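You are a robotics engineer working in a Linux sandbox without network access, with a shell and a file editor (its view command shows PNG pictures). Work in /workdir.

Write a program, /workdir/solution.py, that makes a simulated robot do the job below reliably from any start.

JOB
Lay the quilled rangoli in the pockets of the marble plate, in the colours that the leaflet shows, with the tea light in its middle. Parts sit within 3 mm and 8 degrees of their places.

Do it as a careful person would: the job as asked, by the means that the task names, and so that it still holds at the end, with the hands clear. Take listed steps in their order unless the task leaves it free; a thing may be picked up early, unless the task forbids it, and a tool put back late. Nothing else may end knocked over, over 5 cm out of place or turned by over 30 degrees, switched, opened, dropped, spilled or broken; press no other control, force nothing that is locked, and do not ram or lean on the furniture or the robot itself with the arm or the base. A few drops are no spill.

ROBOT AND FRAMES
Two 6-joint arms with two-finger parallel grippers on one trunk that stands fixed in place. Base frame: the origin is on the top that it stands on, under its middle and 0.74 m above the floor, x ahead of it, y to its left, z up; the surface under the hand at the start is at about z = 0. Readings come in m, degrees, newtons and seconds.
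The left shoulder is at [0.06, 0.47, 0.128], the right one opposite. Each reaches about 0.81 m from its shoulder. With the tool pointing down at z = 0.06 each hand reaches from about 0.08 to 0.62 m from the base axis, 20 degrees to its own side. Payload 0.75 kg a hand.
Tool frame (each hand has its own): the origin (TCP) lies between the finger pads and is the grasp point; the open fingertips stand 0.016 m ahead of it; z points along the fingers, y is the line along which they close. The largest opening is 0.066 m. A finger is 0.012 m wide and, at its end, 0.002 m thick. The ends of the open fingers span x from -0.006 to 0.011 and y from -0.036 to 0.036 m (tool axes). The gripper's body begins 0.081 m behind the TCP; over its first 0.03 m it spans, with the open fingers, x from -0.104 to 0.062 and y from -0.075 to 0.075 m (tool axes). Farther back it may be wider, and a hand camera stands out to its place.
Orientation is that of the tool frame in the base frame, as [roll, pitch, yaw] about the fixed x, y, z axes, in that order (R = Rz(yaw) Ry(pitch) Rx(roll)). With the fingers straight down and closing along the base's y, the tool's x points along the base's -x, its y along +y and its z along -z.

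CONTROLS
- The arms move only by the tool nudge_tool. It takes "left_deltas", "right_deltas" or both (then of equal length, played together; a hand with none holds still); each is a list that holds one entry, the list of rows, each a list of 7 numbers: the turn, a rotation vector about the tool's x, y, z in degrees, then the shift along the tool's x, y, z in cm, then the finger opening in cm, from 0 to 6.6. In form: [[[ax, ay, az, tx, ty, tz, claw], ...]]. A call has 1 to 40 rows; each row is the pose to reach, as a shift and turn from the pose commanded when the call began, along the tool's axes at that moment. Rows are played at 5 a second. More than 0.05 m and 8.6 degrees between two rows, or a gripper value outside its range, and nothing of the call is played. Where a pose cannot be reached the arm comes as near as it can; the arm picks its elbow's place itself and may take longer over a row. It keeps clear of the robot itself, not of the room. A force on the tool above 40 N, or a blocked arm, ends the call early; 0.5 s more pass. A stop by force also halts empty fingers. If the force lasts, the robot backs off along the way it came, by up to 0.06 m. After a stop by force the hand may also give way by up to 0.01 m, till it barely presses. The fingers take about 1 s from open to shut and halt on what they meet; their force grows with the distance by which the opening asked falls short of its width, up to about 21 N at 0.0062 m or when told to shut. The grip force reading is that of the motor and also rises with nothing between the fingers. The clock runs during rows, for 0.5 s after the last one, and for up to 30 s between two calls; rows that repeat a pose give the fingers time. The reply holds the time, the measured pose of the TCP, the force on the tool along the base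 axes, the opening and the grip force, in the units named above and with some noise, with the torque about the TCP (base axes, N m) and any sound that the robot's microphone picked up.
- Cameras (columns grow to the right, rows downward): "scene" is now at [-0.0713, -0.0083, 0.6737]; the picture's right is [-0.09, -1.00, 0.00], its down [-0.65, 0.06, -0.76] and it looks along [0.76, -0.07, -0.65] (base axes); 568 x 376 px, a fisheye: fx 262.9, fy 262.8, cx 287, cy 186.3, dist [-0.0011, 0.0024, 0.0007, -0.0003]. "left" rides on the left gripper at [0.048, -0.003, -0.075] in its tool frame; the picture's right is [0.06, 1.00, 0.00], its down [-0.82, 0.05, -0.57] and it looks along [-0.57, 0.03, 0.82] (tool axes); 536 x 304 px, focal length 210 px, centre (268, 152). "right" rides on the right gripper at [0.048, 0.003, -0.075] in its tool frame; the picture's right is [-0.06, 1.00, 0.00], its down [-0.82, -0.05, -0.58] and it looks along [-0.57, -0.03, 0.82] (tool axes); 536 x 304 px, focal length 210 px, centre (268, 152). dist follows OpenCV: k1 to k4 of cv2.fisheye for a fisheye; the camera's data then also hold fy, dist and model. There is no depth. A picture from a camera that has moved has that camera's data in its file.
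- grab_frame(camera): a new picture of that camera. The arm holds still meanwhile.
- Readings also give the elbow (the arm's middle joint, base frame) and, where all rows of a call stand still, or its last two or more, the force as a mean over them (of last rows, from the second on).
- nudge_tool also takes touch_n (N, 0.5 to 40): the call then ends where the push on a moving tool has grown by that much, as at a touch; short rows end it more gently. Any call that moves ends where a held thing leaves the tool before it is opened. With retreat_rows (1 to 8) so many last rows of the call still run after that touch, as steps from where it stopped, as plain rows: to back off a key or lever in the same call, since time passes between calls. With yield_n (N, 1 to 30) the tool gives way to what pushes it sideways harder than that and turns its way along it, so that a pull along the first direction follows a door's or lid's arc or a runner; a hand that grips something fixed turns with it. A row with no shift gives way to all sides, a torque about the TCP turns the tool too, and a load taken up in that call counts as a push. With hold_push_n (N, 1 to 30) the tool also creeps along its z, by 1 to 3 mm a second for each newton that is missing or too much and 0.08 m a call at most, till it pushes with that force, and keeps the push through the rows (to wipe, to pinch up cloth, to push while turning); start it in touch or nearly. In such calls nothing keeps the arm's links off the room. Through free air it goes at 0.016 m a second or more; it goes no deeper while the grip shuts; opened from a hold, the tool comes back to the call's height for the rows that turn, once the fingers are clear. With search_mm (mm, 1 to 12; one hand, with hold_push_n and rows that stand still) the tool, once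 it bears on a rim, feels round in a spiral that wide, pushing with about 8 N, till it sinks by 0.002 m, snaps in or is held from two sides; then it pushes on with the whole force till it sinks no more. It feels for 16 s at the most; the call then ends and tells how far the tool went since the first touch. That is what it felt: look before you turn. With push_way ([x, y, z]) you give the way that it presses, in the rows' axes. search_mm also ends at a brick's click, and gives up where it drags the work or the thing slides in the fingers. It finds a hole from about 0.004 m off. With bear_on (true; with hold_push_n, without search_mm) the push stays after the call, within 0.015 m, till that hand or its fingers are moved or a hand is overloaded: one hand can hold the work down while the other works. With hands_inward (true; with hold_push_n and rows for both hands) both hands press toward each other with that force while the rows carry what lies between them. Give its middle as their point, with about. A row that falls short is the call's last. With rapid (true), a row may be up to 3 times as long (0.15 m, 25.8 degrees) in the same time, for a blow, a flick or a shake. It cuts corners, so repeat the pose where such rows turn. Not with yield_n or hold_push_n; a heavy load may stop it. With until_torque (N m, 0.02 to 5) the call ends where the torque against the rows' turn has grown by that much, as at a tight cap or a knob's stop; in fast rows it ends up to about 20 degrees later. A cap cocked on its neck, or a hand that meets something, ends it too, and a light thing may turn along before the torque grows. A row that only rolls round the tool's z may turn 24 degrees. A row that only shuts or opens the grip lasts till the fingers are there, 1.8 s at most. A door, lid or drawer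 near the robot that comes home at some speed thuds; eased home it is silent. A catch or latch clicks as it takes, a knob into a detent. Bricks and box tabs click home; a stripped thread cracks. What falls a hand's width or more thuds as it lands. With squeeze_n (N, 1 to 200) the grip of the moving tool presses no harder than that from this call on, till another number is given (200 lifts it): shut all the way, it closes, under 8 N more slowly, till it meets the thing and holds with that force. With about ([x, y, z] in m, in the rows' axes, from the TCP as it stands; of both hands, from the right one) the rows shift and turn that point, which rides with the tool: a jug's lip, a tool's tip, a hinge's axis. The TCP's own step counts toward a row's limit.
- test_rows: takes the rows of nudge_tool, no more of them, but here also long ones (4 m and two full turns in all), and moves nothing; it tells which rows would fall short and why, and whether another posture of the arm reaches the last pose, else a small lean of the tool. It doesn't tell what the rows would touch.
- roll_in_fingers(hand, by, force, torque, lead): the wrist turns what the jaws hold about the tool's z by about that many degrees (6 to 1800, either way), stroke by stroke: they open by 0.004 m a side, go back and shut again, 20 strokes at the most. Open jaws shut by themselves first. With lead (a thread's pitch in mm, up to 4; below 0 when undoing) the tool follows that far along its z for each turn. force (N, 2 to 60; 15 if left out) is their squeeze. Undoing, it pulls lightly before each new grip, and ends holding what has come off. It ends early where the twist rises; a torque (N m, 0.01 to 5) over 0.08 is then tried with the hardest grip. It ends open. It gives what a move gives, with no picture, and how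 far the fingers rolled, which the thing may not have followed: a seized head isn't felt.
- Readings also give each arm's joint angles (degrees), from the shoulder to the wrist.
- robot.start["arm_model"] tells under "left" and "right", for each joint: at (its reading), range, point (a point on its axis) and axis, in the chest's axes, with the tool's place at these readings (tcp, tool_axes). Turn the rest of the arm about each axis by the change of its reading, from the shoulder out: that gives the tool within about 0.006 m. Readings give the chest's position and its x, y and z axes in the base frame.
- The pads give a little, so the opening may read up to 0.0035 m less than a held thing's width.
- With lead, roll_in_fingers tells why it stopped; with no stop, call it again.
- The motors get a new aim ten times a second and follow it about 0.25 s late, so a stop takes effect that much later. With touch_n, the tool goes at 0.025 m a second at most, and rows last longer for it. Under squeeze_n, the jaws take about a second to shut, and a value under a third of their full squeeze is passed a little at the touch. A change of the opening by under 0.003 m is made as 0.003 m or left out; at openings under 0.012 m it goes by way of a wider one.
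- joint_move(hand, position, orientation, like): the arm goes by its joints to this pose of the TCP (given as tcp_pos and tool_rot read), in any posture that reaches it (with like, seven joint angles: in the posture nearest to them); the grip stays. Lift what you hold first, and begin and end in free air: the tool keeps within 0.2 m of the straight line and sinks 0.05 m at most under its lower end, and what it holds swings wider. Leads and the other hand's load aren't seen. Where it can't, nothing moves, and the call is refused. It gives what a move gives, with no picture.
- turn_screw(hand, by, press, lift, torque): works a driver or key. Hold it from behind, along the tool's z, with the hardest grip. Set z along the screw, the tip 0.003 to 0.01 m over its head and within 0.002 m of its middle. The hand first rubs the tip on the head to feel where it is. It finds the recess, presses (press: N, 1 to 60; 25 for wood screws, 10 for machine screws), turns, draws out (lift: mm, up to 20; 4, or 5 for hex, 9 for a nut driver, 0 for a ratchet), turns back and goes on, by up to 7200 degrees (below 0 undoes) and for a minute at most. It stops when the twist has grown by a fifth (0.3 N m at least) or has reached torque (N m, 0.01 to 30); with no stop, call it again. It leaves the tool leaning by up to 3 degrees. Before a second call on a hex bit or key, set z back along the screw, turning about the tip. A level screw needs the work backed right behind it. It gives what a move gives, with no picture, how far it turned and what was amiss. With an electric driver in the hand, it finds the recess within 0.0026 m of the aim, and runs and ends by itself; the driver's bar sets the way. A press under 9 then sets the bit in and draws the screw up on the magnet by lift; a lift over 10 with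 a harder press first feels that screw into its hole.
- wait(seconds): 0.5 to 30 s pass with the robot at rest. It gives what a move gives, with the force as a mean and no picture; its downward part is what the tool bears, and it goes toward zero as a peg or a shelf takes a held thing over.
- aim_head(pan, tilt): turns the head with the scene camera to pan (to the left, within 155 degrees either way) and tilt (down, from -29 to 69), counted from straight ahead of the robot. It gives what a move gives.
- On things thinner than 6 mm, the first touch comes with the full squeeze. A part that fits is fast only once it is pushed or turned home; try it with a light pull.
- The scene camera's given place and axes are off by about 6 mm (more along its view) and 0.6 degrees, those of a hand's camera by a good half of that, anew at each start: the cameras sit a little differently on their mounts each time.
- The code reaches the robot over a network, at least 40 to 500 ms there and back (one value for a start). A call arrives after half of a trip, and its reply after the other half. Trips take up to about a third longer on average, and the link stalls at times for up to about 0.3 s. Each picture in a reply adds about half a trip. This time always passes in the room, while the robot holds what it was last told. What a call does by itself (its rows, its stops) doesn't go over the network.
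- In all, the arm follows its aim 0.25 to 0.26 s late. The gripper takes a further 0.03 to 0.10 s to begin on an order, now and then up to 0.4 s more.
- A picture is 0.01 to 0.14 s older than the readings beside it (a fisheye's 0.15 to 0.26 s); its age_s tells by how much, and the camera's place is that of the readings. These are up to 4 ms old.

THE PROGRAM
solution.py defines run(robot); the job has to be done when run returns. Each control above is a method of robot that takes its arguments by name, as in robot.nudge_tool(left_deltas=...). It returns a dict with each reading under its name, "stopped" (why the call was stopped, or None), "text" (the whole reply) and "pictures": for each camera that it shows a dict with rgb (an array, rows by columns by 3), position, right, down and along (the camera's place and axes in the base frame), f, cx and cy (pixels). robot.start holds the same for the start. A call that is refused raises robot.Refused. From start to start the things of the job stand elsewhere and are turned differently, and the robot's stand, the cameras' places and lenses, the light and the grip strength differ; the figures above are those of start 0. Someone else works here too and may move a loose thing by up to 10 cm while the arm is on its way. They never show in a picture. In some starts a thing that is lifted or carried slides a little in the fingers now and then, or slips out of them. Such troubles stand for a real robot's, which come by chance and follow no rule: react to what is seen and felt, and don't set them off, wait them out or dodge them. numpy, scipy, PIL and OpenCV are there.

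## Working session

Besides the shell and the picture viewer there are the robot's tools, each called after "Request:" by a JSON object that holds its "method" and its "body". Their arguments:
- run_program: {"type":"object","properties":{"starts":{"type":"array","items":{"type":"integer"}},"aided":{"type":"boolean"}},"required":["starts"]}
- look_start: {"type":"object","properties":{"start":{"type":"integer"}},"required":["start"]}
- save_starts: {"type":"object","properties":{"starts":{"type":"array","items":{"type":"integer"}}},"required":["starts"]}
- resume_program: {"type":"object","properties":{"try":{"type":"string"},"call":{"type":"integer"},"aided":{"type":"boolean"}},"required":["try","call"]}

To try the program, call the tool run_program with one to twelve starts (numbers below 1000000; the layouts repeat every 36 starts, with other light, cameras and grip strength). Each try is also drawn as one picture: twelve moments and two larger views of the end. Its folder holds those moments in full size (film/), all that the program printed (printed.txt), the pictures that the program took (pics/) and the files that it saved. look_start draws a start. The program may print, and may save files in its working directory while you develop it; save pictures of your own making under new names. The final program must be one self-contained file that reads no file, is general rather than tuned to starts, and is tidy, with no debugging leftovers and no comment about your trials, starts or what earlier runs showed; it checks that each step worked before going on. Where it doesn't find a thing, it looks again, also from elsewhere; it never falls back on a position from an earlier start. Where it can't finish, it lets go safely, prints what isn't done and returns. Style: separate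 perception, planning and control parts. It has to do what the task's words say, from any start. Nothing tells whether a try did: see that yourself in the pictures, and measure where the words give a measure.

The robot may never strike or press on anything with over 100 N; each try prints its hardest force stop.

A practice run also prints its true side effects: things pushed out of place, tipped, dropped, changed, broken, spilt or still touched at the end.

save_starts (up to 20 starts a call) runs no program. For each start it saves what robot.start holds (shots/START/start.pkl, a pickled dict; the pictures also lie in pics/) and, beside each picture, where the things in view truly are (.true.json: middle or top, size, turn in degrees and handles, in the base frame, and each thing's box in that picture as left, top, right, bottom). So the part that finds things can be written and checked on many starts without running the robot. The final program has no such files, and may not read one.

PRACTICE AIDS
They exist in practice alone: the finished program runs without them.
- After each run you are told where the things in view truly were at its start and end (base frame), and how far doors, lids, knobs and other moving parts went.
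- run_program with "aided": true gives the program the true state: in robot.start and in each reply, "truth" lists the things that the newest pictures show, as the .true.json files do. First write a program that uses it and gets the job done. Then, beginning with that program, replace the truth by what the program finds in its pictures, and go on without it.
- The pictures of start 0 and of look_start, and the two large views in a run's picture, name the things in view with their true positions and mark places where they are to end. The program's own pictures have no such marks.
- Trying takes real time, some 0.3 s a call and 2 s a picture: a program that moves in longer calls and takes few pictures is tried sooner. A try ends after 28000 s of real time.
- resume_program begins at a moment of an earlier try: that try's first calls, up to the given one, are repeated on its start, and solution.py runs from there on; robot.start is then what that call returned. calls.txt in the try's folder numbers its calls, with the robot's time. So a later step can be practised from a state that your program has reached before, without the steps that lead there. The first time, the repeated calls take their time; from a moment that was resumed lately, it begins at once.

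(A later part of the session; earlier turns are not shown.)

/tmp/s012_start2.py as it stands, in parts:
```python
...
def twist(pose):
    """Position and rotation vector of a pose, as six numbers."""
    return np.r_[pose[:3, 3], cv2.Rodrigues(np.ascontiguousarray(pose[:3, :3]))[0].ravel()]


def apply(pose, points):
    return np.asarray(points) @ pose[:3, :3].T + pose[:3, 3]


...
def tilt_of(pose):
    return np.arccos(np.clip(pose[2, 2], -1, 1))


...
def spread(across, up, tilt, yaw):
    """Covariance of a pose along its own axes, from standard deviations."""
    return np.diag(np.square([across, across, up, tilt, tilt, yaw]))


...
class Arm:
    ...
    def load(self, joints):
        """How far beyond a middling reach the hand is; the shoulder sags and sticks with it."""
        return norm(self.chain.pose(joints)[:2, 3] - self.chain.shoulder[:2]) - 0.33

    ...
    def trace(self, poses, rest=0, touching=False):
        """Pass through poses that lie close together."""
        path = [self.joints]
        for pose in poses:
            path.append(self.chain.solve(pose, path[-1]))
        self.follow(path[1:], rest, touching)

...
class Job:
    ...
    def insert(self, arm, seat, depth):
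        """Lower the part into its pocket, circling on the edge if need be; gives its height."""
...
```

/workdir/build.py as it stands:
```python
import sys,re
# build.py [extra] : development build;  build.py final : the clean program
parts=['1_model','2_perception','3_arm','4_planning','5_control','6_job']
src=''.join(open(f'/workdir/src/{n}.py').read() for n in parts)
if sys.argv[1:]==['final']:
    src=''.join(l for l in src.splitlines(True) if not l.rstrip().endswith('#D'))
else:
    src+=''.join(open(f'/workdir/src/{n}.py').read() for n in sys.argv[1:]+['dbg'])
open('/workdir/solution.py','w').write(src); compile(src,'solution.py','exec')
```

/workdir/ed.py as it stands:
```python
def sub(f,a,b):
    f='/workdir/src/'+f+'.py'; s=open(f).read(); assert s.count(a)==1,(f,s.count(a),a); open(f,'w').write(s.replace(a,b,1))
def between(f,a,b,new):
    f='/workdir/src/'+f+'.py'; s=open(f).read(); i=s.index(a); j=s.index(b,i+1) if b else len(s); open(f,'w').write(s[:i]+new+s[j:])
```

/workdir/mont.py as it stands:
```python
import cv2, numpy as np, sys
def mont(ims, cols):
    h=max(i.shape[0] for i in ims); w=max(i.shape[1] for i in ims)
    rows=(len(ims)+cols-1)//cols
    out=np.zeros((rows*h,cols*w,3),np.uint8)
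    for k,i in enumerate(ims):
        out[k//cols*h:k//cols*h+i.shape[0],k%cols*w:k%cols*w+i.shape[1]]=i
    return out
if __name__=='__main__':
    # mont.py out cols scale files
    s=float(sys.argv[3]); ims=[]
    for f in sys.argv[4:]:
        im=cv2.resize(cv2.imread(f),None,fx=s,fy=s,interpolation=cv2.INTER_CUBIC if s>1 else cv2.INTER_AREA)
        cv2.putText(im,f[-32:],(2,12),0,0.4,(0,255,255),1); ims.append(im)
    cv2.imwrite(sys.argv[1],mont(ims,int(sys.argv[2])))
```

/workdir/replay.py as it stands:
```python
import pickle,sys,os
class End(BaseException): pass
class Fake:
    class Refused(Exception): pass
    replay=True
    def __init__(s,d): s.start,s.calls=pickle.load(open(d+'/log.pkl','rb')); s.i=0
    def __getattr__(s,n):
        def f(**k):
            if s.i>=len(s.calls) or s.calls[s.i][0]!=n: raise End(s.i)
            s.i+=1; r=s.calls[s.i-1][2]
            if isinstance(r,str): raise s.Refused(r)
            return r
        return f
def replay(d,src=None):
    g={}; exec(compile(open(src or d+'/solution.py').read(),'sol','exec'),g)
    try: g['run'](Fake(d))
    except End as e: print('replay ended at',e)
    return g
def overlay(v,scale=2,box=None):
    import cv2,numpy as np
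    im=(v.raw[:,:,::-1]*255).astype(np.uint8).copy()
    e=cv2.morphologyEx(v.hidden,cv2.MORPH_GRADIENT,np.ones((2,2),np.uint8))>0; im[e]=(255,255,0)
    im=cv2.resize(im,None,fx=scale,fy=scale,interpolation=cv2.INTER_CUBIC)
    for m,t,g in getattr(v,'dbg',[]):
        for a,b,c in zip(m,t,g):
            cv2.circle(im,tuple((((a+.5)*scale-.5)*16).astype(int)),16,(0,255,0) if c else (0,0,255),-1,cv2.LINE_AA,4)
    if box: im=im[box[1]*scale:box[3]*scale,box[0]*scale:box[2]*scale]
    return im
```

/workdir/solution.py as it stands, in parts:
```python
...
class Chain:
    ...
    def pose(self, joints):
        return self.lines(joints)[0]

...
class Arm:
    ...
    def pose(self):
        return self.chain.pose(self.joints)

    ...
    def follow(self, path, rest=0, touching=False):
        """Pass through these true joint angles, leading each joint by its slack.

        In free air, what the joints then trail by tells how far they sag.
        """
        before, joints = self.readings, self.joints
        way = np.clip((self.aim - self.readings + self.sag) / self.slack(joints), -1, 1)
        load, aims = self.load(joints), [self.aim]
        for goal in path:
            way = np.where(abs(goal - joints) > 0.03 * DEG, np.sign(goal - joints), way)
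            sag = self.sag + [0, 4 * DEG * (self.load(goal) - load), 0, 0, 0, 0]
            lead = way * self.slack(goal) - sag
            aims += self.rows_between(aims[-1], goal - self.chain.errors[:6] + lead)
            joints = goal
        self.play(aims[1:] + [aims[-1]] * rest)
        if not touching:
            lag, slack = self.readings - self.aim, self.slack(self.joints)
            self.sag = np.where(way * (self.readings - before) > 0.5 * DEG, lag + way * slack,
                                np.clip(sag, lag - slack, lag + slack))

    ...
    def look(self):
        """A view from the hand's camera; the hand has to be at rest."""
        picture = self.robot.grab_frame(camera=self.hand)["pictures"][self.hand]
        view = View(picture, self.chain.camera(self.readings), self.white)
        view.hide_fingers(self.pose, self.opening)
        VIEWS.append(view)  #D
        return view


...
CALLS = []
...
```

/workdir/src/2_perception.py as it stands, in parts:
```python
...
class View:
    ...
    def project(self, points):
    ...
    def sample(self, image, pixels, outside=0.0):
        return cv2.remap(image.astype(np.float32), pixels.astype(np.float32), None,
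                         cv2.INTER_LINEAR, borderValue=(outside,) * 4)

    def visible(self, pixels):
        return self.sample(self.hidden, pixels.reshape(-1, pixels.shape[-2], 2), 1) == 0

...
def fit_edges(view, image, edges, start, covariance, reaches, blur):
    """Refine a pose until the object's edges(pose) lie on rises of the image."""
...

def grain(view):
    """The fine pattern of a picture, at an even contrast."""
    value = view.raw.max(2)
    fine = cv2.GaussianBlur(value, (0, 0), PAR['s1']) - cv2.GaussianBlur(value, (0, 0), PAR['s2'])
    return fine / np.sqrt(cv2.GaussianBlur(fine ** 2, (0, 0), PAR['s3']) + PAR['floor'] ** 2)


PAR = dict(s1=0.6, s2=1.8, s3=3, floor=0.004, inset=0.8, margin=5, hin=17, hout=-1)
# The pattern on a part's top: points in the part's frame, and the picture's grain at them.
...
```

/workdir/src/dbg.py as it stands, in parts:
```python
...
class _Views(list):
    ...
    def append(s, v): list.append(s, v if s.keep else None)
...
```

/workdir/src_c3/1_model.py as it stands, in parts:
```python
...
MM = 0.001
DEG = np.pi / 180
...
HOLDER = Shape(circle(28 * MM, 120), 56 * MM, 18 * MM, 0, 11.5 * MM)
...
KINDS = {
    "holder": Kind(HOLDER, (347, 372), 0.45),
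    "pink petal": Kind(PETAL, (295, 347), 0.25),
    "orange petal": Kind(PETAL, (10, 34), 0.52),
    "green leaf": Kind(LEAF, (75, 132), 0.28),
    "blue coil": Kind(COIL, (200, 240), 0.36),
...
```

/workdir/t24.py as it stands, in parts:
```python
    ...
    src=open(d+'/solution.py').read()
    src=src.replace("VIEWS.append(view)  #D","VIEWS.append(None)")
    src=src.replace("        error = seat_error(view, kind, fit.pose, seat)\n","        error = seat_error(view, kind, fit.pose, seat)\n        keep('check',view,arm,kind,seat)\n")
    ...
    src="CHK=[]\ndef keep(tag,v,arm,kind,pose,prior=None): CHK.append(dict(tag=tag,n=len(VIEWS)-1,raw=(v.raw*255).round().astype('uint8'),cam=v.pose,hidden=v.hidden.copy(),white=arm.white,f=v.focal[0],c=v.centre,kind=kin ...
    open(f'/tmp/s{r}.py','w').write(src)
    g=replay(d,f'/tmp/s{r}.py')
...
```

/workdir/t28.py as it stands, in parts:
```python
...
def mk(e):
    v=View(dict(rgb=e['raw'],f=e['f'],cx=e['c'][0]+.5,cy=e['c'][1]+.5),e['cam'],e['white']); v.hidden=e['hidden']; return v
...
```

```bash
cd /workdir && python3 - <<'EOF'
from ed import *
sub('2_perception','''def grain(view):''','''def fit_top(view, kind, start, covariance):
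    """Pose of the holder or the tea light, tilt included, from the circles of its plain top."""
    shape = KINDS[kind].shape
    points, normals = shape.outline
    top = points + [0, 0, shape.height]
    rgb = view.linear ** (1 / 2.2)
    pixels = view.project(apply(start, top - 4 * MM * normals))
    own = np.median(view.sample(rgb, pixels[None])[0][view.visible(pixels)[0]], axis=0)
    unlike = np.minimum(norm(rgb - own, axis=2) / norm(own), PAR['cap'])
    if shape is HOLDER:
        top = np.vstack([top, top - (28 - PAR['recess']) * MM * normals])
        normals = np.vstack([normals, -normals])
    return fit_edges(view, cv2.GaussianBlur(unlike, (0, 0), 0.6), lambda pose: (top, normals),
                     start, covariance, (6, 4, 3, 2, 2), 0.8)


def grain(view):''')
sub('2_perception','hout=-1)','hout=-1, cap=0.25, recess=19.6)')
EOF
python3 build.py; cat > t32.py <<'EOF'
exec(open('t28.py').read().split('for r in sys.argv')[0])
from replay import overlay
from mont import mont
for a in sys.argv[1:]: k,v=a.split('='); PAR[k]=float(v)
ims=[]
for r in ['012_start0','012_start2','013_start21','014_start3','014_start4','014_start16','014_start5']:
    for e in pickle.load(open(f'v/chk_{r}.pkl','rb'))[:200]:
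        if e['tag']!='release' and e['kind'] in('holder','tea light') and (r!='014_start5' or e['n']<32):
            v=mk(e); start=e['prior'] if e['tag']=='held' else e['pose']
            f=fit_top(v,e['kind'],start,spread(3*MM,3*MM,8*DEG,.1*DEG)); d=inv(start)@f.pose; h=KINDS[e['kind']].shape.height
            print(r,e['n'],e['kind'][:3],e['tag'].ljust(7),f'{f.count} {f.share:.2f} {f.swell:5.2f} tilt {tilt_of(d)/DEG:4.1f}',(twist(d)[3:5]/DEG).round(1),((apply(d,[0,0,h])-[0,0,h])*1e3).round(1))
            if e['tag']!='inspect':
                c=v.project(apply(start,[[0,0,h]]))[0].astype(int); y=max(c[1]-75,0); ims.append(overlay(v,2,(c[0]-80,y,c[0]+80,y+130)))
cv2.imwrite('v/a.png',mont(ims,6))
EOF
python3 t32.py | sort -k3,4 -s
```

```text
012_start0 27 hol check   240 1.00 -0.79 tilt  0.7 [-0.6  0.3] [ 1.   0.2 -2.2]
012_start2 27 hol check   230 0.96 -0.79 tilt  0.9 [-0.9  0.1] [ 0.3  1.1 -1.9]
013_start21 27 hol check   240 1.00 -0.64 tilt  5.8 [-5.5 -1.6] [ 0.4  0.9 -0. ]
014_start3 29 hol check   235 0.98 -0.59 tilt  5.8 [ 5.1 -2.7] [0.5 1.1 0.5]
014_start4 29 hol check   204 0.85 -0.80 tilt  0.7 [-0.6  0.2] [ 0.9  0.7 -2.4]
014_start16 29 hol check   240 1.00 -0.72 tilt  4.0 [ 3.  -2.6] [ 0.4  0.7 -0.3]
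012_start0 26 hol held    182 0.88 -1.12 tilt  1.4 [-1.1  0.9] [-0.1  0.2 -0.6]
012_start2 26 hol held    163 0.78 -1.12 tilt  0.8 [0.3 0.7] [ 0.3  0.2 -0.2]
013_start21 26 hol held    159 0.77 -0.88 tilt  0.9 [0.1 0.9] [ 0.1 -0.7 -1. ]
014_start3 28 hol held    181 0.88 -0.81 tilt  0.6 [-0.1  0.6] [ 0.7  0.5 -3. ]
014_start4 28 hol held    154 0.74 -0.97 tilt  2.0 [0.5 1.9] [ 0.6  0.8 -1.7]
014_start16 28 hol held    167 0.83 -0.84 tilt  0.9 [-0.4  0.8] [ 0.4  0.  -1.5]
012_start0 24 hol inspect 240 1.00 -0.57 tilt  0.9 [-0.6  0.7] [ 0.   0.2 -0.5]
012_start0 25 hol inspect 239 1.00 -0.79 tilt  0.6 [-0.3  0.5] [ 0.1  0.2 -0.4]
012_start2 24 hol inspect 192 0.80 -0.57 tilt  1.7 [-0.8 -1.4] [-0.   0.2 -0. ]
012_start2 25 hol inspect 205 0.85 -0.85 tilt  0.9 [ 0.1 -0.9] [ 0.1  0.1 -0.3]
013_start21 24 hol inspect 200 0.83 -0.35 tilt  1.0 [-1.  0.] [ 0.4  0.1 -2.4]
013_start21 25 hol inspect 201 0.84 -0.63 tilt  0.3 [-0.3 -0.2] [ 0.3  0.2 -0.9]
014_start3 26 hol inspect 239 1.00 -0.51 tilt  0.1 [-0.1  0.1] [ 0.4  0.3 -1.9]
014_start3 27 hol inspect 177 0.74 -0.69 tilt  1.6 [-1.4  0.9] [ 0.6  0.5 -1.7]
014_start4 26 hol inspect 201 0.84 -0.43 tilt  1.9 [-0.3  1.9] [ 0.3  0.1 -2.1]
014_start4 27 hol inspect 200 0.83 -0.62 tilt  0.9 [0.9 0.4] [ 0.6  0.1 -1.5]
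014_start16 26 hol inspect 211 0.99 -0.65 tilt  0.2 [-0.2  0. ] [ 0.8  0.5 -1.8]
014_start16 27 hol inspect 199 0.83 -0.46 tilt  0.5 [-0.3 -0.4] [ 0.8  0.7 -1.9]
014_start5 26 hol inspect 217 0.90 -0.40 tilt  1.1 [-0.1 -1.1] [ 0.   0.1 -1.1]
014_start5 27 hol inspect 195 0.81 -0.72 tilt  1.1 [-0.4 -1. ] [-0.1  0.1 -0.4]
014_start5 29 hol inspect 224 0.93 -0.63 tilt 20.0 [19.   6.2] [ 0.6 -3.2  3.3]
014_start5 31 hol inspect 216 0.90 -0.57 tilt 20.0 [19.1  6. ] [-0.5 -3.9  7.3]
012_start0 110 tea check   90 1.00 -0.36 tilt  1.5 [-1.4  0.3] [ 0.4 -0.1 -1.2]
012_start2 117 tea check   90 1.00 -0.44 tilt  1.4 [-0.6  1.2] [-0.2  0.7 -1.2]
013_start21 152 tea check   90 1.00 -0.49 tilt  0.9 [-0.5  0.8] [ 1.2  0.4 -0.7]
014_start3 114 tea check   90 1.00 -0.46 tilt  0.4 [-0.3  0.3] [-0.   0.5 -1. ]
014_start4 120 tea check   90 1.00 -0.60 tilt  0.8 [-0.5  0.6] [ 0.9  1.7 -0.7]
014_start16 139 tea check   87 0.97 -0.55 tilt  0.5 [-0.4  0.2] [ 1.1  0.9 -0.7]
012_start0 109 tea held    47 0.80 -0.02 tilt  5.1 [ 5.  -0.9] [-0.  -0.5 -0.2]
012_start2 116 tea held    46 0.78  0.10 tilt  1.7 [-0.6 -1.6] [-0.3  0.4  0.9]
013_start21 151 tea held    34 0.59  0.04 tilt  4.0 [3.9 1.1] [-0.  -1.4  0.1]
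014_start3 113 tea held    29 0.51 -0.35 tilt  2.5 [-1.3 -2.1] [ 1.9  0.6 -0.8]
014_start4 119 tea held    42 0.72 -0.20 tilt  5.1 [ 4.8 -1.7] [ 0.1 -0.  -1.8]
014_start16 138 tea held    34 0.61 -0.23 tilt  3.6 [-3.2 -1.5] [ 1.4 -0.9 -0.2]
012_start0 107 tea inspect 89 0.99 -0.42 tilt  3.6 [-2.5 -2.7] [ 0.3  0.5 -1. ]
012_start0 108 tea inspect 85 0.94 -0.10 tilt  2.9 [-2.1 -1.9] [-0.4  0.3 -0.5]
012_start2 114 tea inspect 85 0.94 -0.07 tilt  1.7 [-1.   1.3] [ 0.2  0.3 -0.3]
012_start2 115 tea inspect 76 0.84 -0.07 tilt  2.1 [-0.8 -1.9] [ 0.1  0.3 -0.2]
013_start21 149 tea inspect 77 0.86 -0.22 tilt  2.1 [-2.1 -0.2] [ 0.   0.6 -0.5]
013_start21 150 tea inspect 65 0.72 -0.11 tilt  6.7 [-6.4 -1.9] [-0.6  0.8 -0.6]
014_start3 111 tea inspect 90 1.00 -0.66 tilt  1.9 [-1.9  0. ] [ 0.8  0.7 -1.7]
014_start3 112 tea inspect 87 0.97 -0.47 tilt  1.4 [-1.2  0.7] [ 1.2  1.  -1.7]
014_start4 117 tea inspect 84 0.93 -0.65 tilt  2.0 [-1.9  0.6] [ 0.4  0.3 -1.7]
014_start4 118 tea inspect 78 0.87 -0.56 tilt  4.0 [-3.3 -2.1] [ 0.2  0.2 -2.4]
014_start16 135 tea inspect 86 0.98 -1.14 tilt  1.7 [-1.6  0.5] [ 1.6  0.2 -3.1]
014_start16 136 tea inspect 87 0.97 -0.61 tilt  1.8 [-1.8 -0. ] [ 0.8  0.3 -1.4]
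014_start16 137 tea inspect 75 0.83 -0.26 tilt  1.8 [-1.  -1.4] [ 0.8  0.5 -0.7]
```

View /workdir/v/a.png

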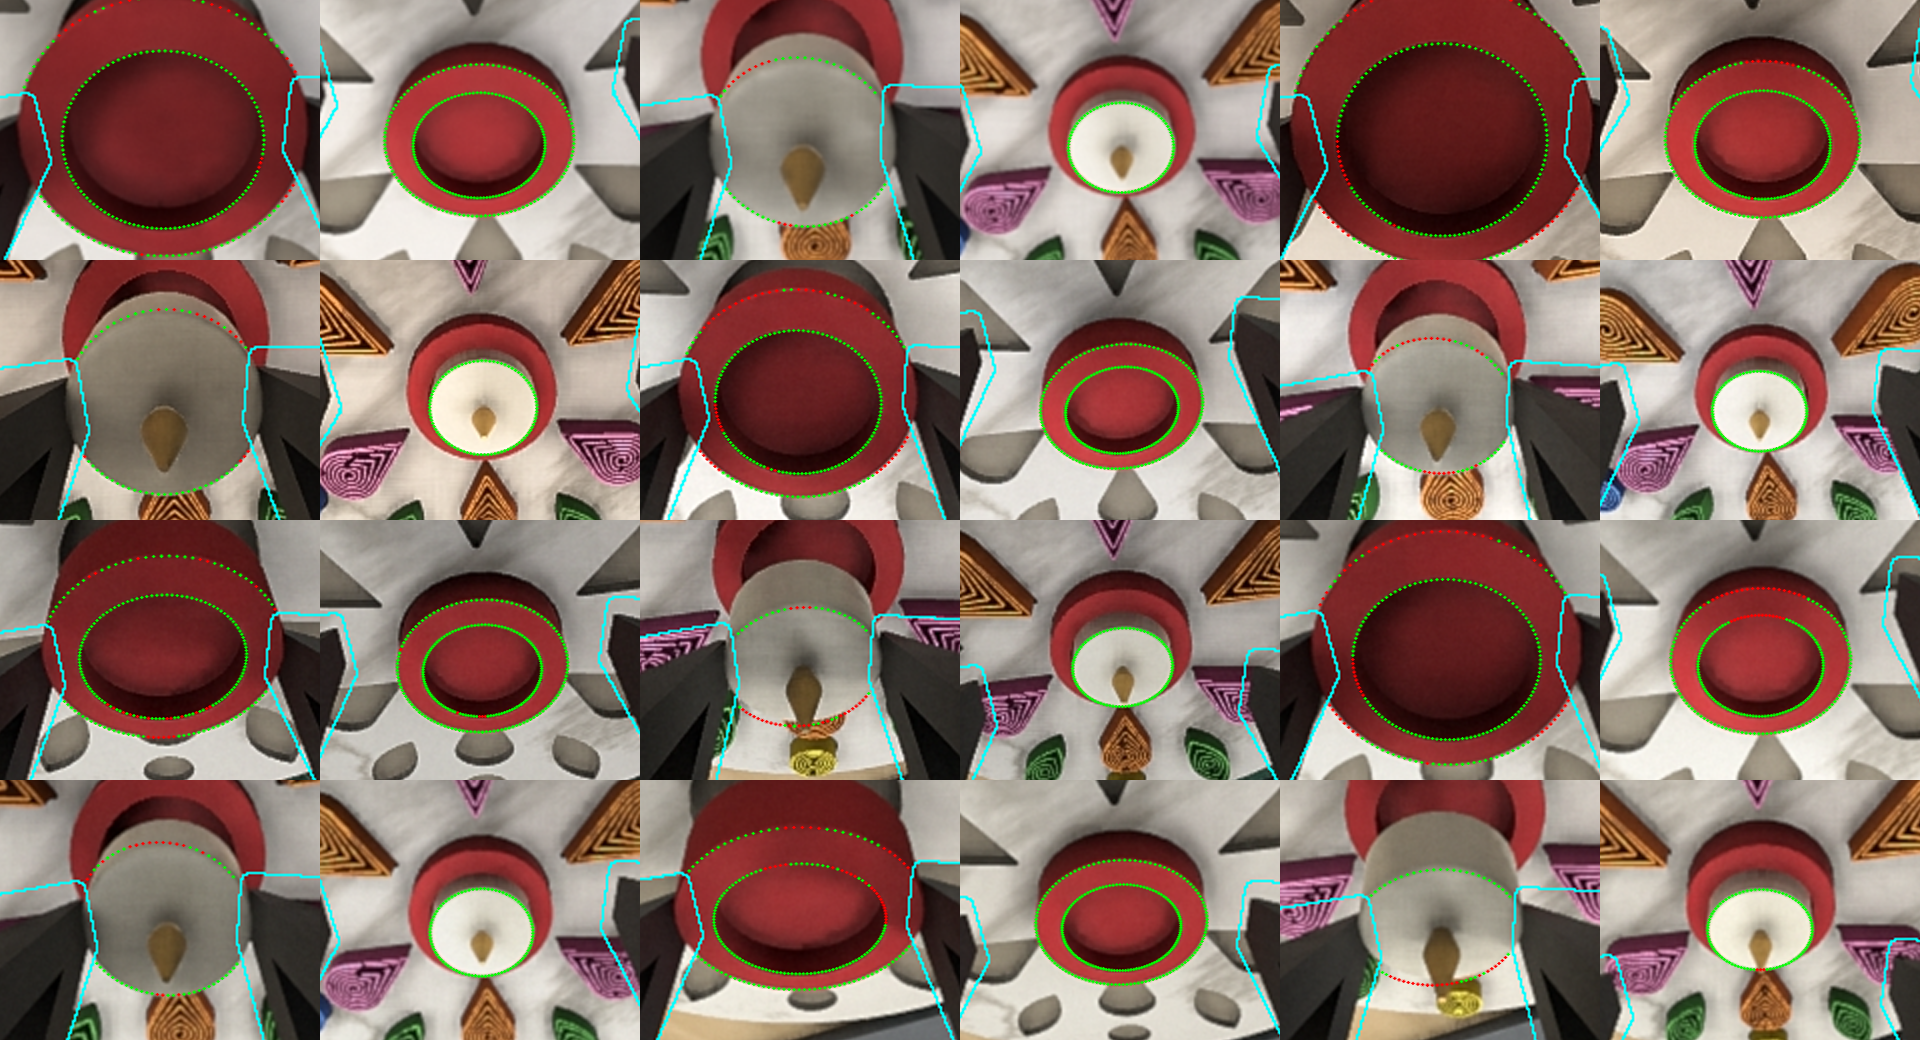

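```bash
cd /workdir && cat > t33.py <<'EOF'
from replay import *
import numpy as np, pickle, sys
for r in sys.argv[1:]:
    d='runs/'+r
    src=open(d+'/solution.py').read()
    src=src.replace("VIEWS.append(view)  #D","VIEWS.append(None)")
    src=src.replace("        if not touching:\n            lag,","        J.append(dict(n=len(CALLS),hand=self.hand,aims=np.array(aims),before=before,after=self.readings,goal=path[-1]-self.chain.errors[:6],rest=rest,touching=touching,load=self.load(self.joints),claw=self.claw,z=self.pose[2,3]))\n        if not touching:\n            lag,")
    open(f'/tmp/s{r}.py','w').write("J=[]\n"+src)
    g=replay(d,f'/tmp/s{r}.py')
    pickle.dump(g['J'],open(f'v/j_{r}.pkl','wb'))
EOF
export OMP_NUM_THREADS=1; (python3 t33.py 014_start3 > /tmp/a.txt 2>&1 &) ; python3 t33.py 014_start4; sleep 10; cat > t34.py <<'EOF'
import pickle,numpy as np,sys
np.set_printoptions(precision=2,suppress=True,linewidth=200,formatter={'float':lambda x:f'{x:6.2f}'})
D=np.pi/180
J=pickle.load(open('v/j_014_start4.pkl','rb'))
k=0
for j in J:
    if j['claw']==0 and j['rest'] and 100<j['n']<260:
        print(j['n'],j['hand'][0],'T' if j['touching'] else ' ',f"{j['load']:.2f}",'cmd',((j['aims'][-1]-j['aims'][0])/D)[:4],'got',((j['after']-j['before'])/D)[:4],'lag',((j['after']-j['aims'][-1])/D)[:4],'err',((j['after']-j['goal'])/D)[:4])
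EOF
python3 t34.py
```

```text
The rangoli is laid.
101 l   0.22 cmd [  0.14   1.65  -0.89  -0.21] got [  0.01  -0.04  -0.42  -0.23] lag [ -0.02   0.56   0.63  -0.02] err [ -0.13  -0.30   0.07  -0.02]
102 l T 0.22 cmd [  0.13   0.57   0.83   0.02] got [ -0.02   0.22   0.27  -0.00] lag [ -0.17   0.21   0.08  -0.04] err [ -0.15  -0.35  -0.15  -0.02]
103 l T 0.22 cmd [ -0.01  -0.24   0.16   0.03] got [  0.15  -0.14   0.95   0.12] lag [ -0.00   0.31   0.87   0.06] err [ -0.11  -0.24   0.24   0.10]
121 r   0.15 cmd [ -0.02   2.75   2.66  -0.03] got [  0.14   3.19   1.41  -0.18] lag [  0.06   0.45  -0.10  -0.18] err [  0.16   0.44  -0.86  -0.14]
123 r   0.14 cmd [ -0.65   1.15   0.77   1.01] got [ -0.34   1.28   0.49   1.05] lag [  0.38   0.57  -0.38  -0.15] err [  0.32   0.13  -0.28   0.04]
124 r   0.14 cmd [ -0.32   0.14   0.53  -0.15] got [ -0.55   0.05   0.71   0.09] lag [  0.15   0.48  -0.20   0.10] err [ -0.23  -0.09   0.18   0.13]
125 r   0.14 cmd [  0.35   0.21  -0.48  -0.13] got [  0.15   0.16  -0.03   0.03] lag [ -0.06   0.43   0.25   0.26] err [ -0.09  -0.05   0.05   0.16]
126 r   0.14 cmd [  0.09   0.09  -0.01  -0.16] got [  0.02   0.24  -0.07  -0.41] lag [ -0.12   0.57   0.19   0.01] err [ -0.06   0.15  -0.05  -0.25]
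127 r T 0.14 cmd [  0.06   0.49   0.81   0.26] got [  0.05  -0.03   0.49   0.11] lag [ -0.13   0.06  -0.13  -0.14] err [ -0.01  -0.37   0.03  -0.15]
128 r T 0.14 cmd [  0.05   0.02  -0.34   0.00] got [  0.12  -0.13   0.25   0.09] lag [ -0.07  -0.10   0.47  -0.05] err [  0.06  -0.53   0.22  -0.06]
129 r T 0.14 cmd [ -0.06   0.05   0.02  -0.00] got [ -0.12   0.12   0.24   0.16] lag [ -0.13  -0.03   0.69   0.11] err [ -0.00  -0.45   0.44   0.10]
150 l   0.16 cmd [  0.03   3.96   4.97  -0.14] got [  0.10   3.81   4.62  -0.17] lag [ -0.03   0.32   0.32  -0.01] err [  0.07  -0.15   0.05  -0.03]
151 l T 0.16 cmd [ -0.12   0.72   0.40   0.03] got [ -0.04   0.78   0.08   0.12] lag [  0.05   0.38  -0.00   0.08] err [  0.03   0.06  -0.32   0.09]
168 r   0.04 cmd [  0.01   3.75   3.13   0.20] got [ -0.16   2.22   3.45   0.19] lag [  0.04   0.10   0.13  -0.17] err [ -0.17  -0.43   0.32  -0.01]
170 r   0.04 cmd [ -0.18   1.52   0.06   0.34] got [ -0.10   1.65   0.00   0.33] lag [  0.12   0.23   0.07  -0.18] err [ -0.04   0.13  -0.06  -0.01]
171 r   0.04 cmd [  0.12   0.23   0.31   0.02] got [ -0.06   0.25   0.44   0.24] lag [ -0.05   0.25   0.20   0.04] err [ -0.09   0.02   0.13   0.23]
172 r   0.04 cmd [  0.09   0.16  -0.02  -0.23] got [  0.14   0.06   0.03  -0.32] lag [ -0.00   0.15   0.26  -0.05] err [  0.05  -0.08   0.06  -0.10]
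173 r T 0.04 cmd [ -0.12   0.78   0.58   0.12] got [ -0.02   0.72   0.51   0.08] lag [  0.09   0.09   0.20  -0.09] err [  0.03  -0.06   0.12  -0.02]
190 r   0.18 cmd [  0.10   2.12   3.24  -0.18] got [  0.11   1.86   3.04  -0.25] lag [ -0.03   0.18   0.54  -0.08] err [  0.02  -0.26   0.20  -0.07]
192 r   0.18 cmd [ -0.40   1.00   0.51   0.86] got [  0.01   1.11   0.15   0.58] lag [  0.38   0.29   0.18  -0.36] err [  0.30   0.11  -0.36  -0.24]
193 r   0.18 cmd [ -0.30   0.12   0.65   0.24] got [ -0.45   0.37   0.53   0.54] lag [  0.24   0.54   0.07  -0.07] err [ -0.14   0.25  -0.11   0.30]
194 r   0.18 cmd [  0.14  -1.34   0.24  -0.42] got [  0.00  -0.15   0.74  -0.17] lag [  0.10   1.73   0.56   0.18] err [ -0.14  -0.01   0.49   0.13]
195 r   0.18 cmd [  0.14   1.61  -0.71  -0.12] got [  0.02   0.23  -0.51  -0.12] lag [ -0.01   0.35   0.77   0.18] err [ -0.12   0.06  -0.20   0.00]
196 r T 0.18 cmd [  0.12   0.29   0.90   0.00] got [  0.01  -0.03   0.20   0.00] lag [ -0.11   0.03   0.07   0.18] err [ -0.10  -0.26  -0.30   0.00]
197 r T 0.18 cmd [  0.07  -1.44   0.07   0.00] got [  0.26   0.08   0.05  -0.41] lag [  0.07   1.55   0.05  -0.23] err [  0.09  -0.19  -0.32  -0.41]
198 r T 0.18 cmd [  0.01   0.06  -0.02   0.12] got [ -0.09  -0.04   0.24   0.22] lag [ -0.02   1.45   0.31  -0.13] err [ -0.01  -0.30  -0.06  -0.18]
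199 r T 0.18 cmd [  0.00   0.02  -0.04  -0.00] got [ -0.03   0.14  -0.18   0.10] lag [ -0.05   1.57   0.16  -0.03] err [ -0.04  -0.17  -0.21  -0.08]
200 r T 0.18 cmd [ -0.01   0.01  -0.02  -0.00] got [ -0.02   0.07  -0.09   0.00] lag [ -0.06   1.64   0.08  -0.02] err [ -0.05  -0.11  -0.28  -0.08]
216 r   0.08 cmd [  0.05   2.88   3.17  -0.01] got [  0.05   2.88   2.33   0.08] lag [  0.08   0.13   0.15  -0.07] err [  0.00   0.00  -0.45   0.09]
218 r   0.08 cmd [  0.28   0.84   1.40  -0.60] got [  0.11   1.02   1.39  -0.58] lag [ -0.08   0.31   0.14  -0.05] err [ -0.16   0.18  -0.01  -0.01]
219 r   0.08 cmd [  0.16   0.15   0.26   0.00] got [  0.12   0.15   0.46  -0.06] lag [ -0.12   0.32   0.34  -0.11] err [ -0.04   0.00   0.20  -0.06]
220 r   0.08 cmd [  0.04   0.15  -0.30   0.12] got [  0.10   0.12  -0.06   0.13] lag [ -0.06   0.29   0.57  -0.10] err [  0.06  -0.03   0.03   0.07]
221 r   0.08 cmd [ -0.12   0.07   0.00  -0.12] got [  0.00   0.08  -0.06  -0.05] lag [  0.07   0.29   0.51  -0.03] err [  0.07   0.00  -0.06   0.02]
222 r T 0.08 cmd [ -0.07   0.59   0.80  -0.03] got [ -0.14   0.45   0.56  -0.08] lag [ -0.00   0.15   0.27  -0.08] err [ -0.07  -0.14   0.10  -0.05]
238 r   0.07 cmd [  0.02   3.61   2.84   1.08] got [ -0.07   2.14   3.32   1.29] lag [  0.08   0.19  -0.01  -0.11] err [ -0.10  -0.30   0.48   0.21]
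240 r   0.07 cmd [ -0.02   1.89  -0.92   0.92] got [ -0.04   1.79  -0.08   0.80] lag [  0.06   0.09   0.83  -0.23] err [ -0.02  -0.11   0.44  -0.12]
241 r   0.08 cmd [  0.02   0.47  -0.20   0.26] got [  0.04   0.49  -0.14   0.06] lag [  0.07   0.11   0.89  -0.43] err [  0.02   0.01   0.06  -0.20]
242 r   0.08 cmd [ -0.02   0.16   0.44   0.26] got [  0.03   0.11  -0.05   0.64] lag [  0.13   0.06   0.39  -0.05] err [  0.05  -0.03  -0.09   0.38]
243 r   0.08 cmd [ -0.10   0.09   0.13  -0.48] got [ -0.02   0.23   0.03  -0.36] lag [  0.21   0.20   0.30   0.06] err [  0.04   0.15  -0.10  -0.01]
244 r T 0.08 cmd [ -0.04   0.65   0.48   0.38] got [ -0.08   0.53   0.49   0.16] lag [  0.17   0.08   0.31  -0.15] err [ -0.04   0.03   0.01  -0.10]
```

```bash
cd /workdir && sed -n '/v102\] ==/,/v109\]/p' runs/014_start16/trace.txt | cut -c1-200; grep "v2[0-5]\] looked\|v1[6-9]\] looked" runs/014_start16/trace.txt | grep -o "yellow coil [0-9.@,-]*" | tr '\n' ';'; sed -n '/v130\] ==/,+2p;/v134\] ==/,+8p' runs/014_start16/trace.txt | cut -c1-200; sed -n '/v75\] ==/,+4p' runs/014_start3/trace.txt | cut -c1-200; python3 - <<'EOF'
import cv2,glob,sys,re,numpy as np
sys.path.insert(0,'/workdir')
from mont import mont
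fs=sorted(glob.glob('/workdir/runs/014_start16/pics/*.png'))[3:]
f3=sorted(glob.glob('/workdir/runs/014_start3/pics/*.png'))[3:]
cv2.imwrite('/workdir/v/a.png',mont([cv2.imread(f) for f in (fs[103],fs[135],f3[76])],3))
A=[]
for f in glob.glob('/workdir/runs/01[24]*/trace.txt'):
    prev=None
    for l in open(f):
        m=re.search(r'inspect (\D+) ([-\d.]+) (\d+) ([\d.]+) ([-\d.]+) \[(.*)\]',l)
        if '==' in l: prev=None
        if m and float(m[4])>.6 and float(m[2])>.65:
            p=np.array(list(map(float,m[6].split())))
            if prev is not None: A.append((float(m[2]),min(prev[1],float(m[4])),float(m[5]),np.hypot(*(p-prev[0])[:2])))
            prev=p,float(m[4])
print(np.percentile(A,[0,1,5,50,95,99,100],axis=0).round(2))
EOF
```

```text
[509|v102] == yellow coil [326.81 352.99   2.  ] pocket 16 left 0.14 0.00 
[512|v103] inspect yellow coil 0.76 64 1.00 0.41 [328.9  354.31   4.01   0.1   -0.06  -0.  ]
[512|v103] room inf
[514|v104] inspect yellow coil 0.87 29 0.45 1.06 [330.03 353.97   5.81   0.04  -0.02  -0.  ]
[519|v105] overview 0.89 [333. 111.  14.   0.   0.   0.]
[519|v105] == yellow coil [ 298.04 -414.28    2.  ] pocket 16 right 0.16 0.00 relay
[521|v106] inspect yellow coil 0.59 11 0.17 3.05 [ 296.29 -414.65    0.04   -0.      0.     -0.  ]
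[525|v107] overview 0.89 [333. 111.  14.   0.   0.   0.]
[525|v107] == yellow coil [ 248.78 -461.91    2.  ] pocket 16 right 0.35 0.00 relay
[527|v108] inspect yellow coil 0.59 10 0.16 4.47 [ 251.45 -463.14    4.06   -0.02    0.01   -0.  ]
[529|v109] looked (0.26, np.float64(-0.54))
yellow coil 0.62@0.327,0.353;yellow coil 0.39@0.249,-0.462;yellow coil 0.44@0.467,-0.344;yellow coil 0.48@0.298,-0.414;yellow coil 0.72@0.342,-0.281;[572|v130] == yellow coil [329.32 349.83   2.  ] pocket 16 left 0.14 0.00 
[574|v131] inspect yellow coil 0.77 64 1.00 0.50 [328.81 354.4    4.02   0.1   -0.05  -0.  ]
[574|v131] room inf
[595|v134] == tea light [ 399.79 -383.53    2.  ] pocket 19 right 5.91 -21.00 
[598|v135] inspect tea light 0.71 85 0.99 -1.92 [ 395.81 -383.19    3.95   -0.09   -0.01    0.  ]
[598|v135] room -4.02
[598|v135] == tea light [ 395.81 -383.19    3.95] pocket 19 right 13.91 -21.00 
[600|v136] inspect tea light 0.83 89 0.99 -0.85 [ 397.95 -383.24   -0.03   -0.09   -0.02   -0.  ]
[600|v136] room 38.98
[602|v137] inspect tea light 0.86 84 0.93 -0.84 [ 398.12 -382.89   -0.85   -0.23   -0.16   -0.  ]
[602|v137] room 38.96
[603|v137]     settle [-0.33  0.11 -0.74]
[353|v75] == green leaf [ 381.44 -321.44    2.  ] pocket 12 right 2.75 0.00 relay
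[355|v76] inspect green leaf 0.83 86 0.98 0.07 [ 380.98 -321.97    3.85    0.05    0.02   95.7 ]
[355|v76] room 31.21
[357|v77] inspect green leaf 0.28 72 1.00 -0.37 [ 414.12 -279.61    4.09   -0.08    0.     97.7 ]
[360|v78] looked (np.float64(0.42143504506283364), np.float64(-0.32143868873175035)) yellow coil 0.56@0.326,-0.577 green leaf 0.86@0.416,-0.281
[[ 6.600e-01  8.300e-01 -1.290e+00  3.000e-02]
 [ 7.400e-01  8.300e-01 -1.010e+00  5.000e-02]
 [ 8.000e-01  8.600e-01 -6.800e-01  9.000e-02]
 [ 8.600e-01  9.700e-01  3.800e-01  2.600e-01]
 [ 9.300e-01  1.000e+00  1.550e+00  5.100e-01]
 [ 9.500e-01  1.000e+00  1.800e+00  7.900e-01]
 [ 9.700e-01  1.000e+00  1.810e+00  3.061e+01]]
```

View /workdir/v/a.png

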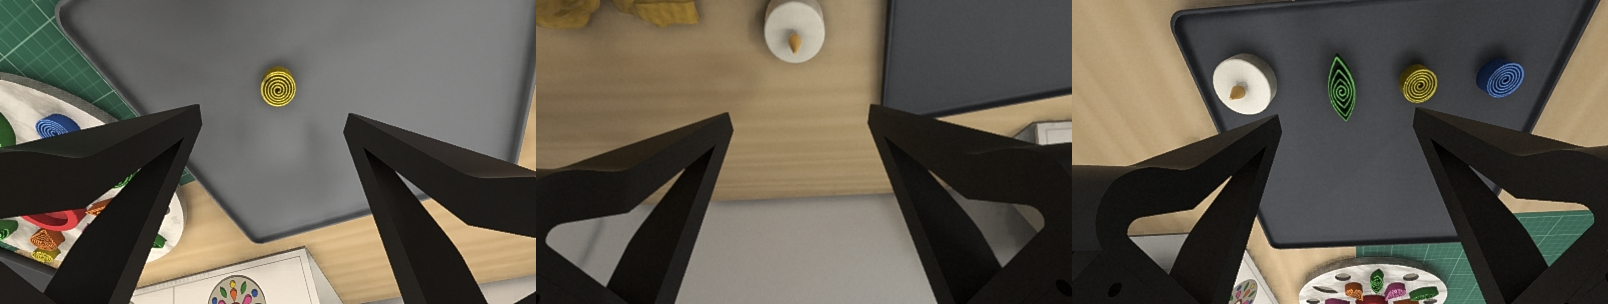

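```bash
cd /workdir; ls; wc -l src/*; cat build.py; cat src/1_model.py
```

```text
build.py
cal1.pkl
chk.pkl
e1.py
e2.py
ed.py
geo.py
kin.py
mont.py
ov.py
pics
pv.py
replay.py
runs
shots
solution.py
src
src_c2
src_c3
start0
summ.py
t1.py
t10.py
t11.py
t12.py
t13.py
t14.py
t15.py
t16.py
t17.py
t18.py
t19.py
t2.py
t20.py
t21.py
t22.py
t23.py
t24.py
t25.py
t26.py
t27.py
t28.py
t29.py
t3.py
t30.py
t31.py
t32.py
t33.py
t34.py
t4.py
t5.py
t6.py
t7.py
t8.py
t9.py
up.py
v
views.py
  161 src/1_model.py
  453 src/2_perception.py
  115 src/3_arm.py
  219 src/4_planning.py
  148 src/5_control.py
  588 src/6_job.py
   49 src/dbg.py
   18 src/exp1.py
   31 src/exp2.py
   28 src/exp3.py
 1810 total
import sys,re
# build.py [extra] : development build;  build.py final : the clean program
parts=['1_model','2_perception','3_arm','4_planning','5_control','6_job']
src=''.join(open(f'/workdir/src/{n}.py').read() for n in parts)
if sys.argv[1:]==['final']:
    src=''.join(l for l in src.splitlines(True) if not l.rstrip().endswith('#D'))
else:
    src+=''.join(open(f'/workdir/src/{n}.py').read() for n in sys.argv[1:]+['dbg'])
open('/workdir/solution.py','w').write(src); compile(src,'solution.py','exec')
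"""Lay the quilled rangoli in the marble plate and set the tea light in its middle.

Sections: geometry, the things, perception, the arm's model, planning, control, the job.
Lengths are in metres and angles in radians; a pose is a 4 x 4 matrix in the base frame.
"""
from collections import namedtuple
from itertools import permutations

import cv2
import numpy as np
from numpy.linalg import inv, norm

MM = 0.001
DEG = np.pi / 180


# ------------------------------------------------------------------------------ geometry

def frame(position=(0, 0, 0), turn=(0, 0, 0)):
    """The pose with this position and rotation vector."""
    pose = np.eye(4)
    pose[:3, :3] = cv2.Rodrigues(np.array(turn, float))[0]
    pose[:3, 3] = position
    return pose


def level(x=0.0, y=0.0, z=0.0, yaw=0.0):
    return frame((x, y, z), (0, 0, yaw))


def twist(pose):
    """Position and rotation vector of a pose, as six numbers."""
    return np.r_[pose[:3, 3], cv2.Rodrigues(np.ascontiguousarray(pose[:3, :3]))[0].ravel()]


def apply(pose, points):
    return np.asarray(points) @ pose[:3, :3].T + pose[:3, 3]


def yaw_of(pose):
    return np.arctan2(pose[1, 0], pose[0, 0])


def tilt_of(pose):
    return np.arccos(np.clip(pose[2, 2], -1, 1))


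def wrap(angle, period=2 * np.pi):
    return (angle + period / 2) % period - period / 2


def apart(pose, other):
    """Distance between two poses as seen from above."""
    return norm(pose[:2, 3] - other[:2, 3])


def spread(across, up, tilt, yaw):
    """Covariance of a pose along its own axes, from standard deviations."""
    return np.diag(np.square([across, across, up, tilt, tilt, yaw]))


Outline = namedtuple("Outline", "points normals")


def outline(points, normals):
    return Outline(*(np.c_[a, np.zeros(len(a))] for a in (points, normals)))


def circle(radius, count):
    angles = (np.arange(count) + 0.5) * 2 * np.pi / count
    normals = np.c_[np.cos(angles), np.sin(angles)]
    return outline(radius * normals, normals)


def teardrop(radius, tip, count):
    """A round end about the origin, with straight sides that meet at x = -tip."""
    end, side = np.pi - np.arccos(radius / tip), count // 4
    angles = np.linspace(-end, end, count - 2 * side)
    normals = np.c_[np.cos(angles), np.sin(angles)]
    line = np.linspace(radius * normals[-1], [-tip, 0], side + 2)[1:-1]
    return outline(np.vstack([radius * normals, line, line[::-1] * [1, -1]]),
                   np.vstack([normals, [normals[-1]] * side, [normals[0]] * side]))


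def lens(half_length, half_width, count):
    radius = (half_length ** 2 + half_width ** 2) / (2 * half_width)
    end = np.arcsin(half_length / radius)
    angles = np.linspace(-end, end, count // 2 + 2)[1:-1]
    normals = np.c_[-np.sin(angles), np.cos(angles)]
    points = radius * normals - [0, radius - half_width]
    return outline(np.vstack([points, -points]), np.vstack([normals, -normals]))


# ---------------------------------------------------------------------------- the things

# A part's frame lies in its underside, where it is gripped, with x along its length.
# `period` is the turn after which it looks the same (0: round), `grip` the pads' height on it.
Shape = namedtuple("Shape", "outline width height period grip")
PETAL = Shape(teardrop(13.5 * MM, 30.5 * MM, 96), 27 * MM, 15 * MM, 2 * np.pi, 10.5 * MM)
LEAF = Shape(lens(23 * MM, 9.4 * MM, 88), 18.8 * MM, 15 * MM, np.pi, 10.5 * MM)
COIL = Shape(circle(11.5 * MM, 64), 23 * MM, 15 * MM, 0, 10.5 * MM)
HOLDER = Shape(circle(28 * MM, 120), 56 * MM, 18 * MM, 0, 11.5 * MM)
LIGHT = Shape(circle(19 * MM, 90), 38 * MM, 18 * MM, 0, 15.5 * MM)
FLAME = np.vstack([circle(4 * MM, 12).points + [0, 0, 22 * MM], [0, 0, 18 * MM], [0, 0, 36 * MM]])

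# `hue` is a range in degrees, `saturation` the least that the colour has.
Kind = namedtuple("Kind", "shape hue saturation")
KINDS = {
    "holder": Kind(HOLDER, (347, 372), 0.45),
    "pink petal": Kind(PETAL, (295, 347), 0.25),
    "orange petal": Kind(PETAL, (10, 34), 0.52),
    "green leaf": Kind(LEAF, (75, 132), 0.28),
    "blue coil": Kind(COIL, (200, 240), 0.36),
    "yellow coil": Kind(COIL, (42, 68), 0.5),
    "tea light": Kind(LIGHT, None, None),
}

PLATE_RADIUS = 125 * MM
PLATE_TOP = 14 * MM
POCKET_DEPTH = 4 * MM
RECESS_DEPTH = 9 * MM
TRAY_FLOOR, TRAY_RIM = 4 * MM, 12 * MM
LEAFLET_WIDTH, LEAFLET_HEIGHT, LEAFLET_LEAN = 0.42, 0.28, 21 * DEG


class Pocket:
    """A place of the design. The plate's frame lies in its top, x through a pink petal."""

    def __init__(self, kind, edge, radius=0.0, angle=0.0, depth=POCKET_DEPTH, top=0.0):
        self.kind, self.edge, self.depth = kind, edge, depth
        self.mouth = level(z=top, yaw=angle * DEG) @ level(radius)
        self.seat = self.mouth @ level(z=-depth)


def leaflet_steps():
    """The pockets to fill, step by step in the leaflet's order."""
    petal = teardrop(14.1 * MM, 32.9 * MM, 36), 67 * MM
    leaf = lens(23.85 * MM, 10 * MM, 32), 90 * MM
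    coil = circle(12.1 * MM, 24), 101 * MM
    return [
        [Pocket("holder", circle(28.6 * MM, 48))],
        [Pocket("pink petal", *petal, angle) for angle in (0, 120, 240)],
        [Pocket("orange petal", *petal, angle) for angle in (60, 180, 300)],
        [Pocket("green leaf", *leaf, angle) for angle in range(30, 360, 60)],
        [Pocket("blue coil", *coil, angle) for angle in (0, 120, 240)],
        [Pocket("yellow coil", *coil, angle) for angle in (60, 180, 300)],
        [Pocket("tea light", None, depth=RECESS_DEPTH, top=HOLDER.height - POCKET_DEPTH)],
    ]


STEPS = leaflet_steps()
POCKETS = [pocket for step in STEPS for pocket in step]
PLATE_RIM = circle(PLATE_RADIUS, 180)

# A loose part as seen: its pose, how well its outline matched (1 at best) and, once it has been
# seen from close by, the points around it where a finger cannot go down.
Part = namedtuple("Part", "kind pose score crowd", defaults=[None])


def on_plate(pose, plate):
    return apart(pose, plate) < PLATE_RADIUS
```

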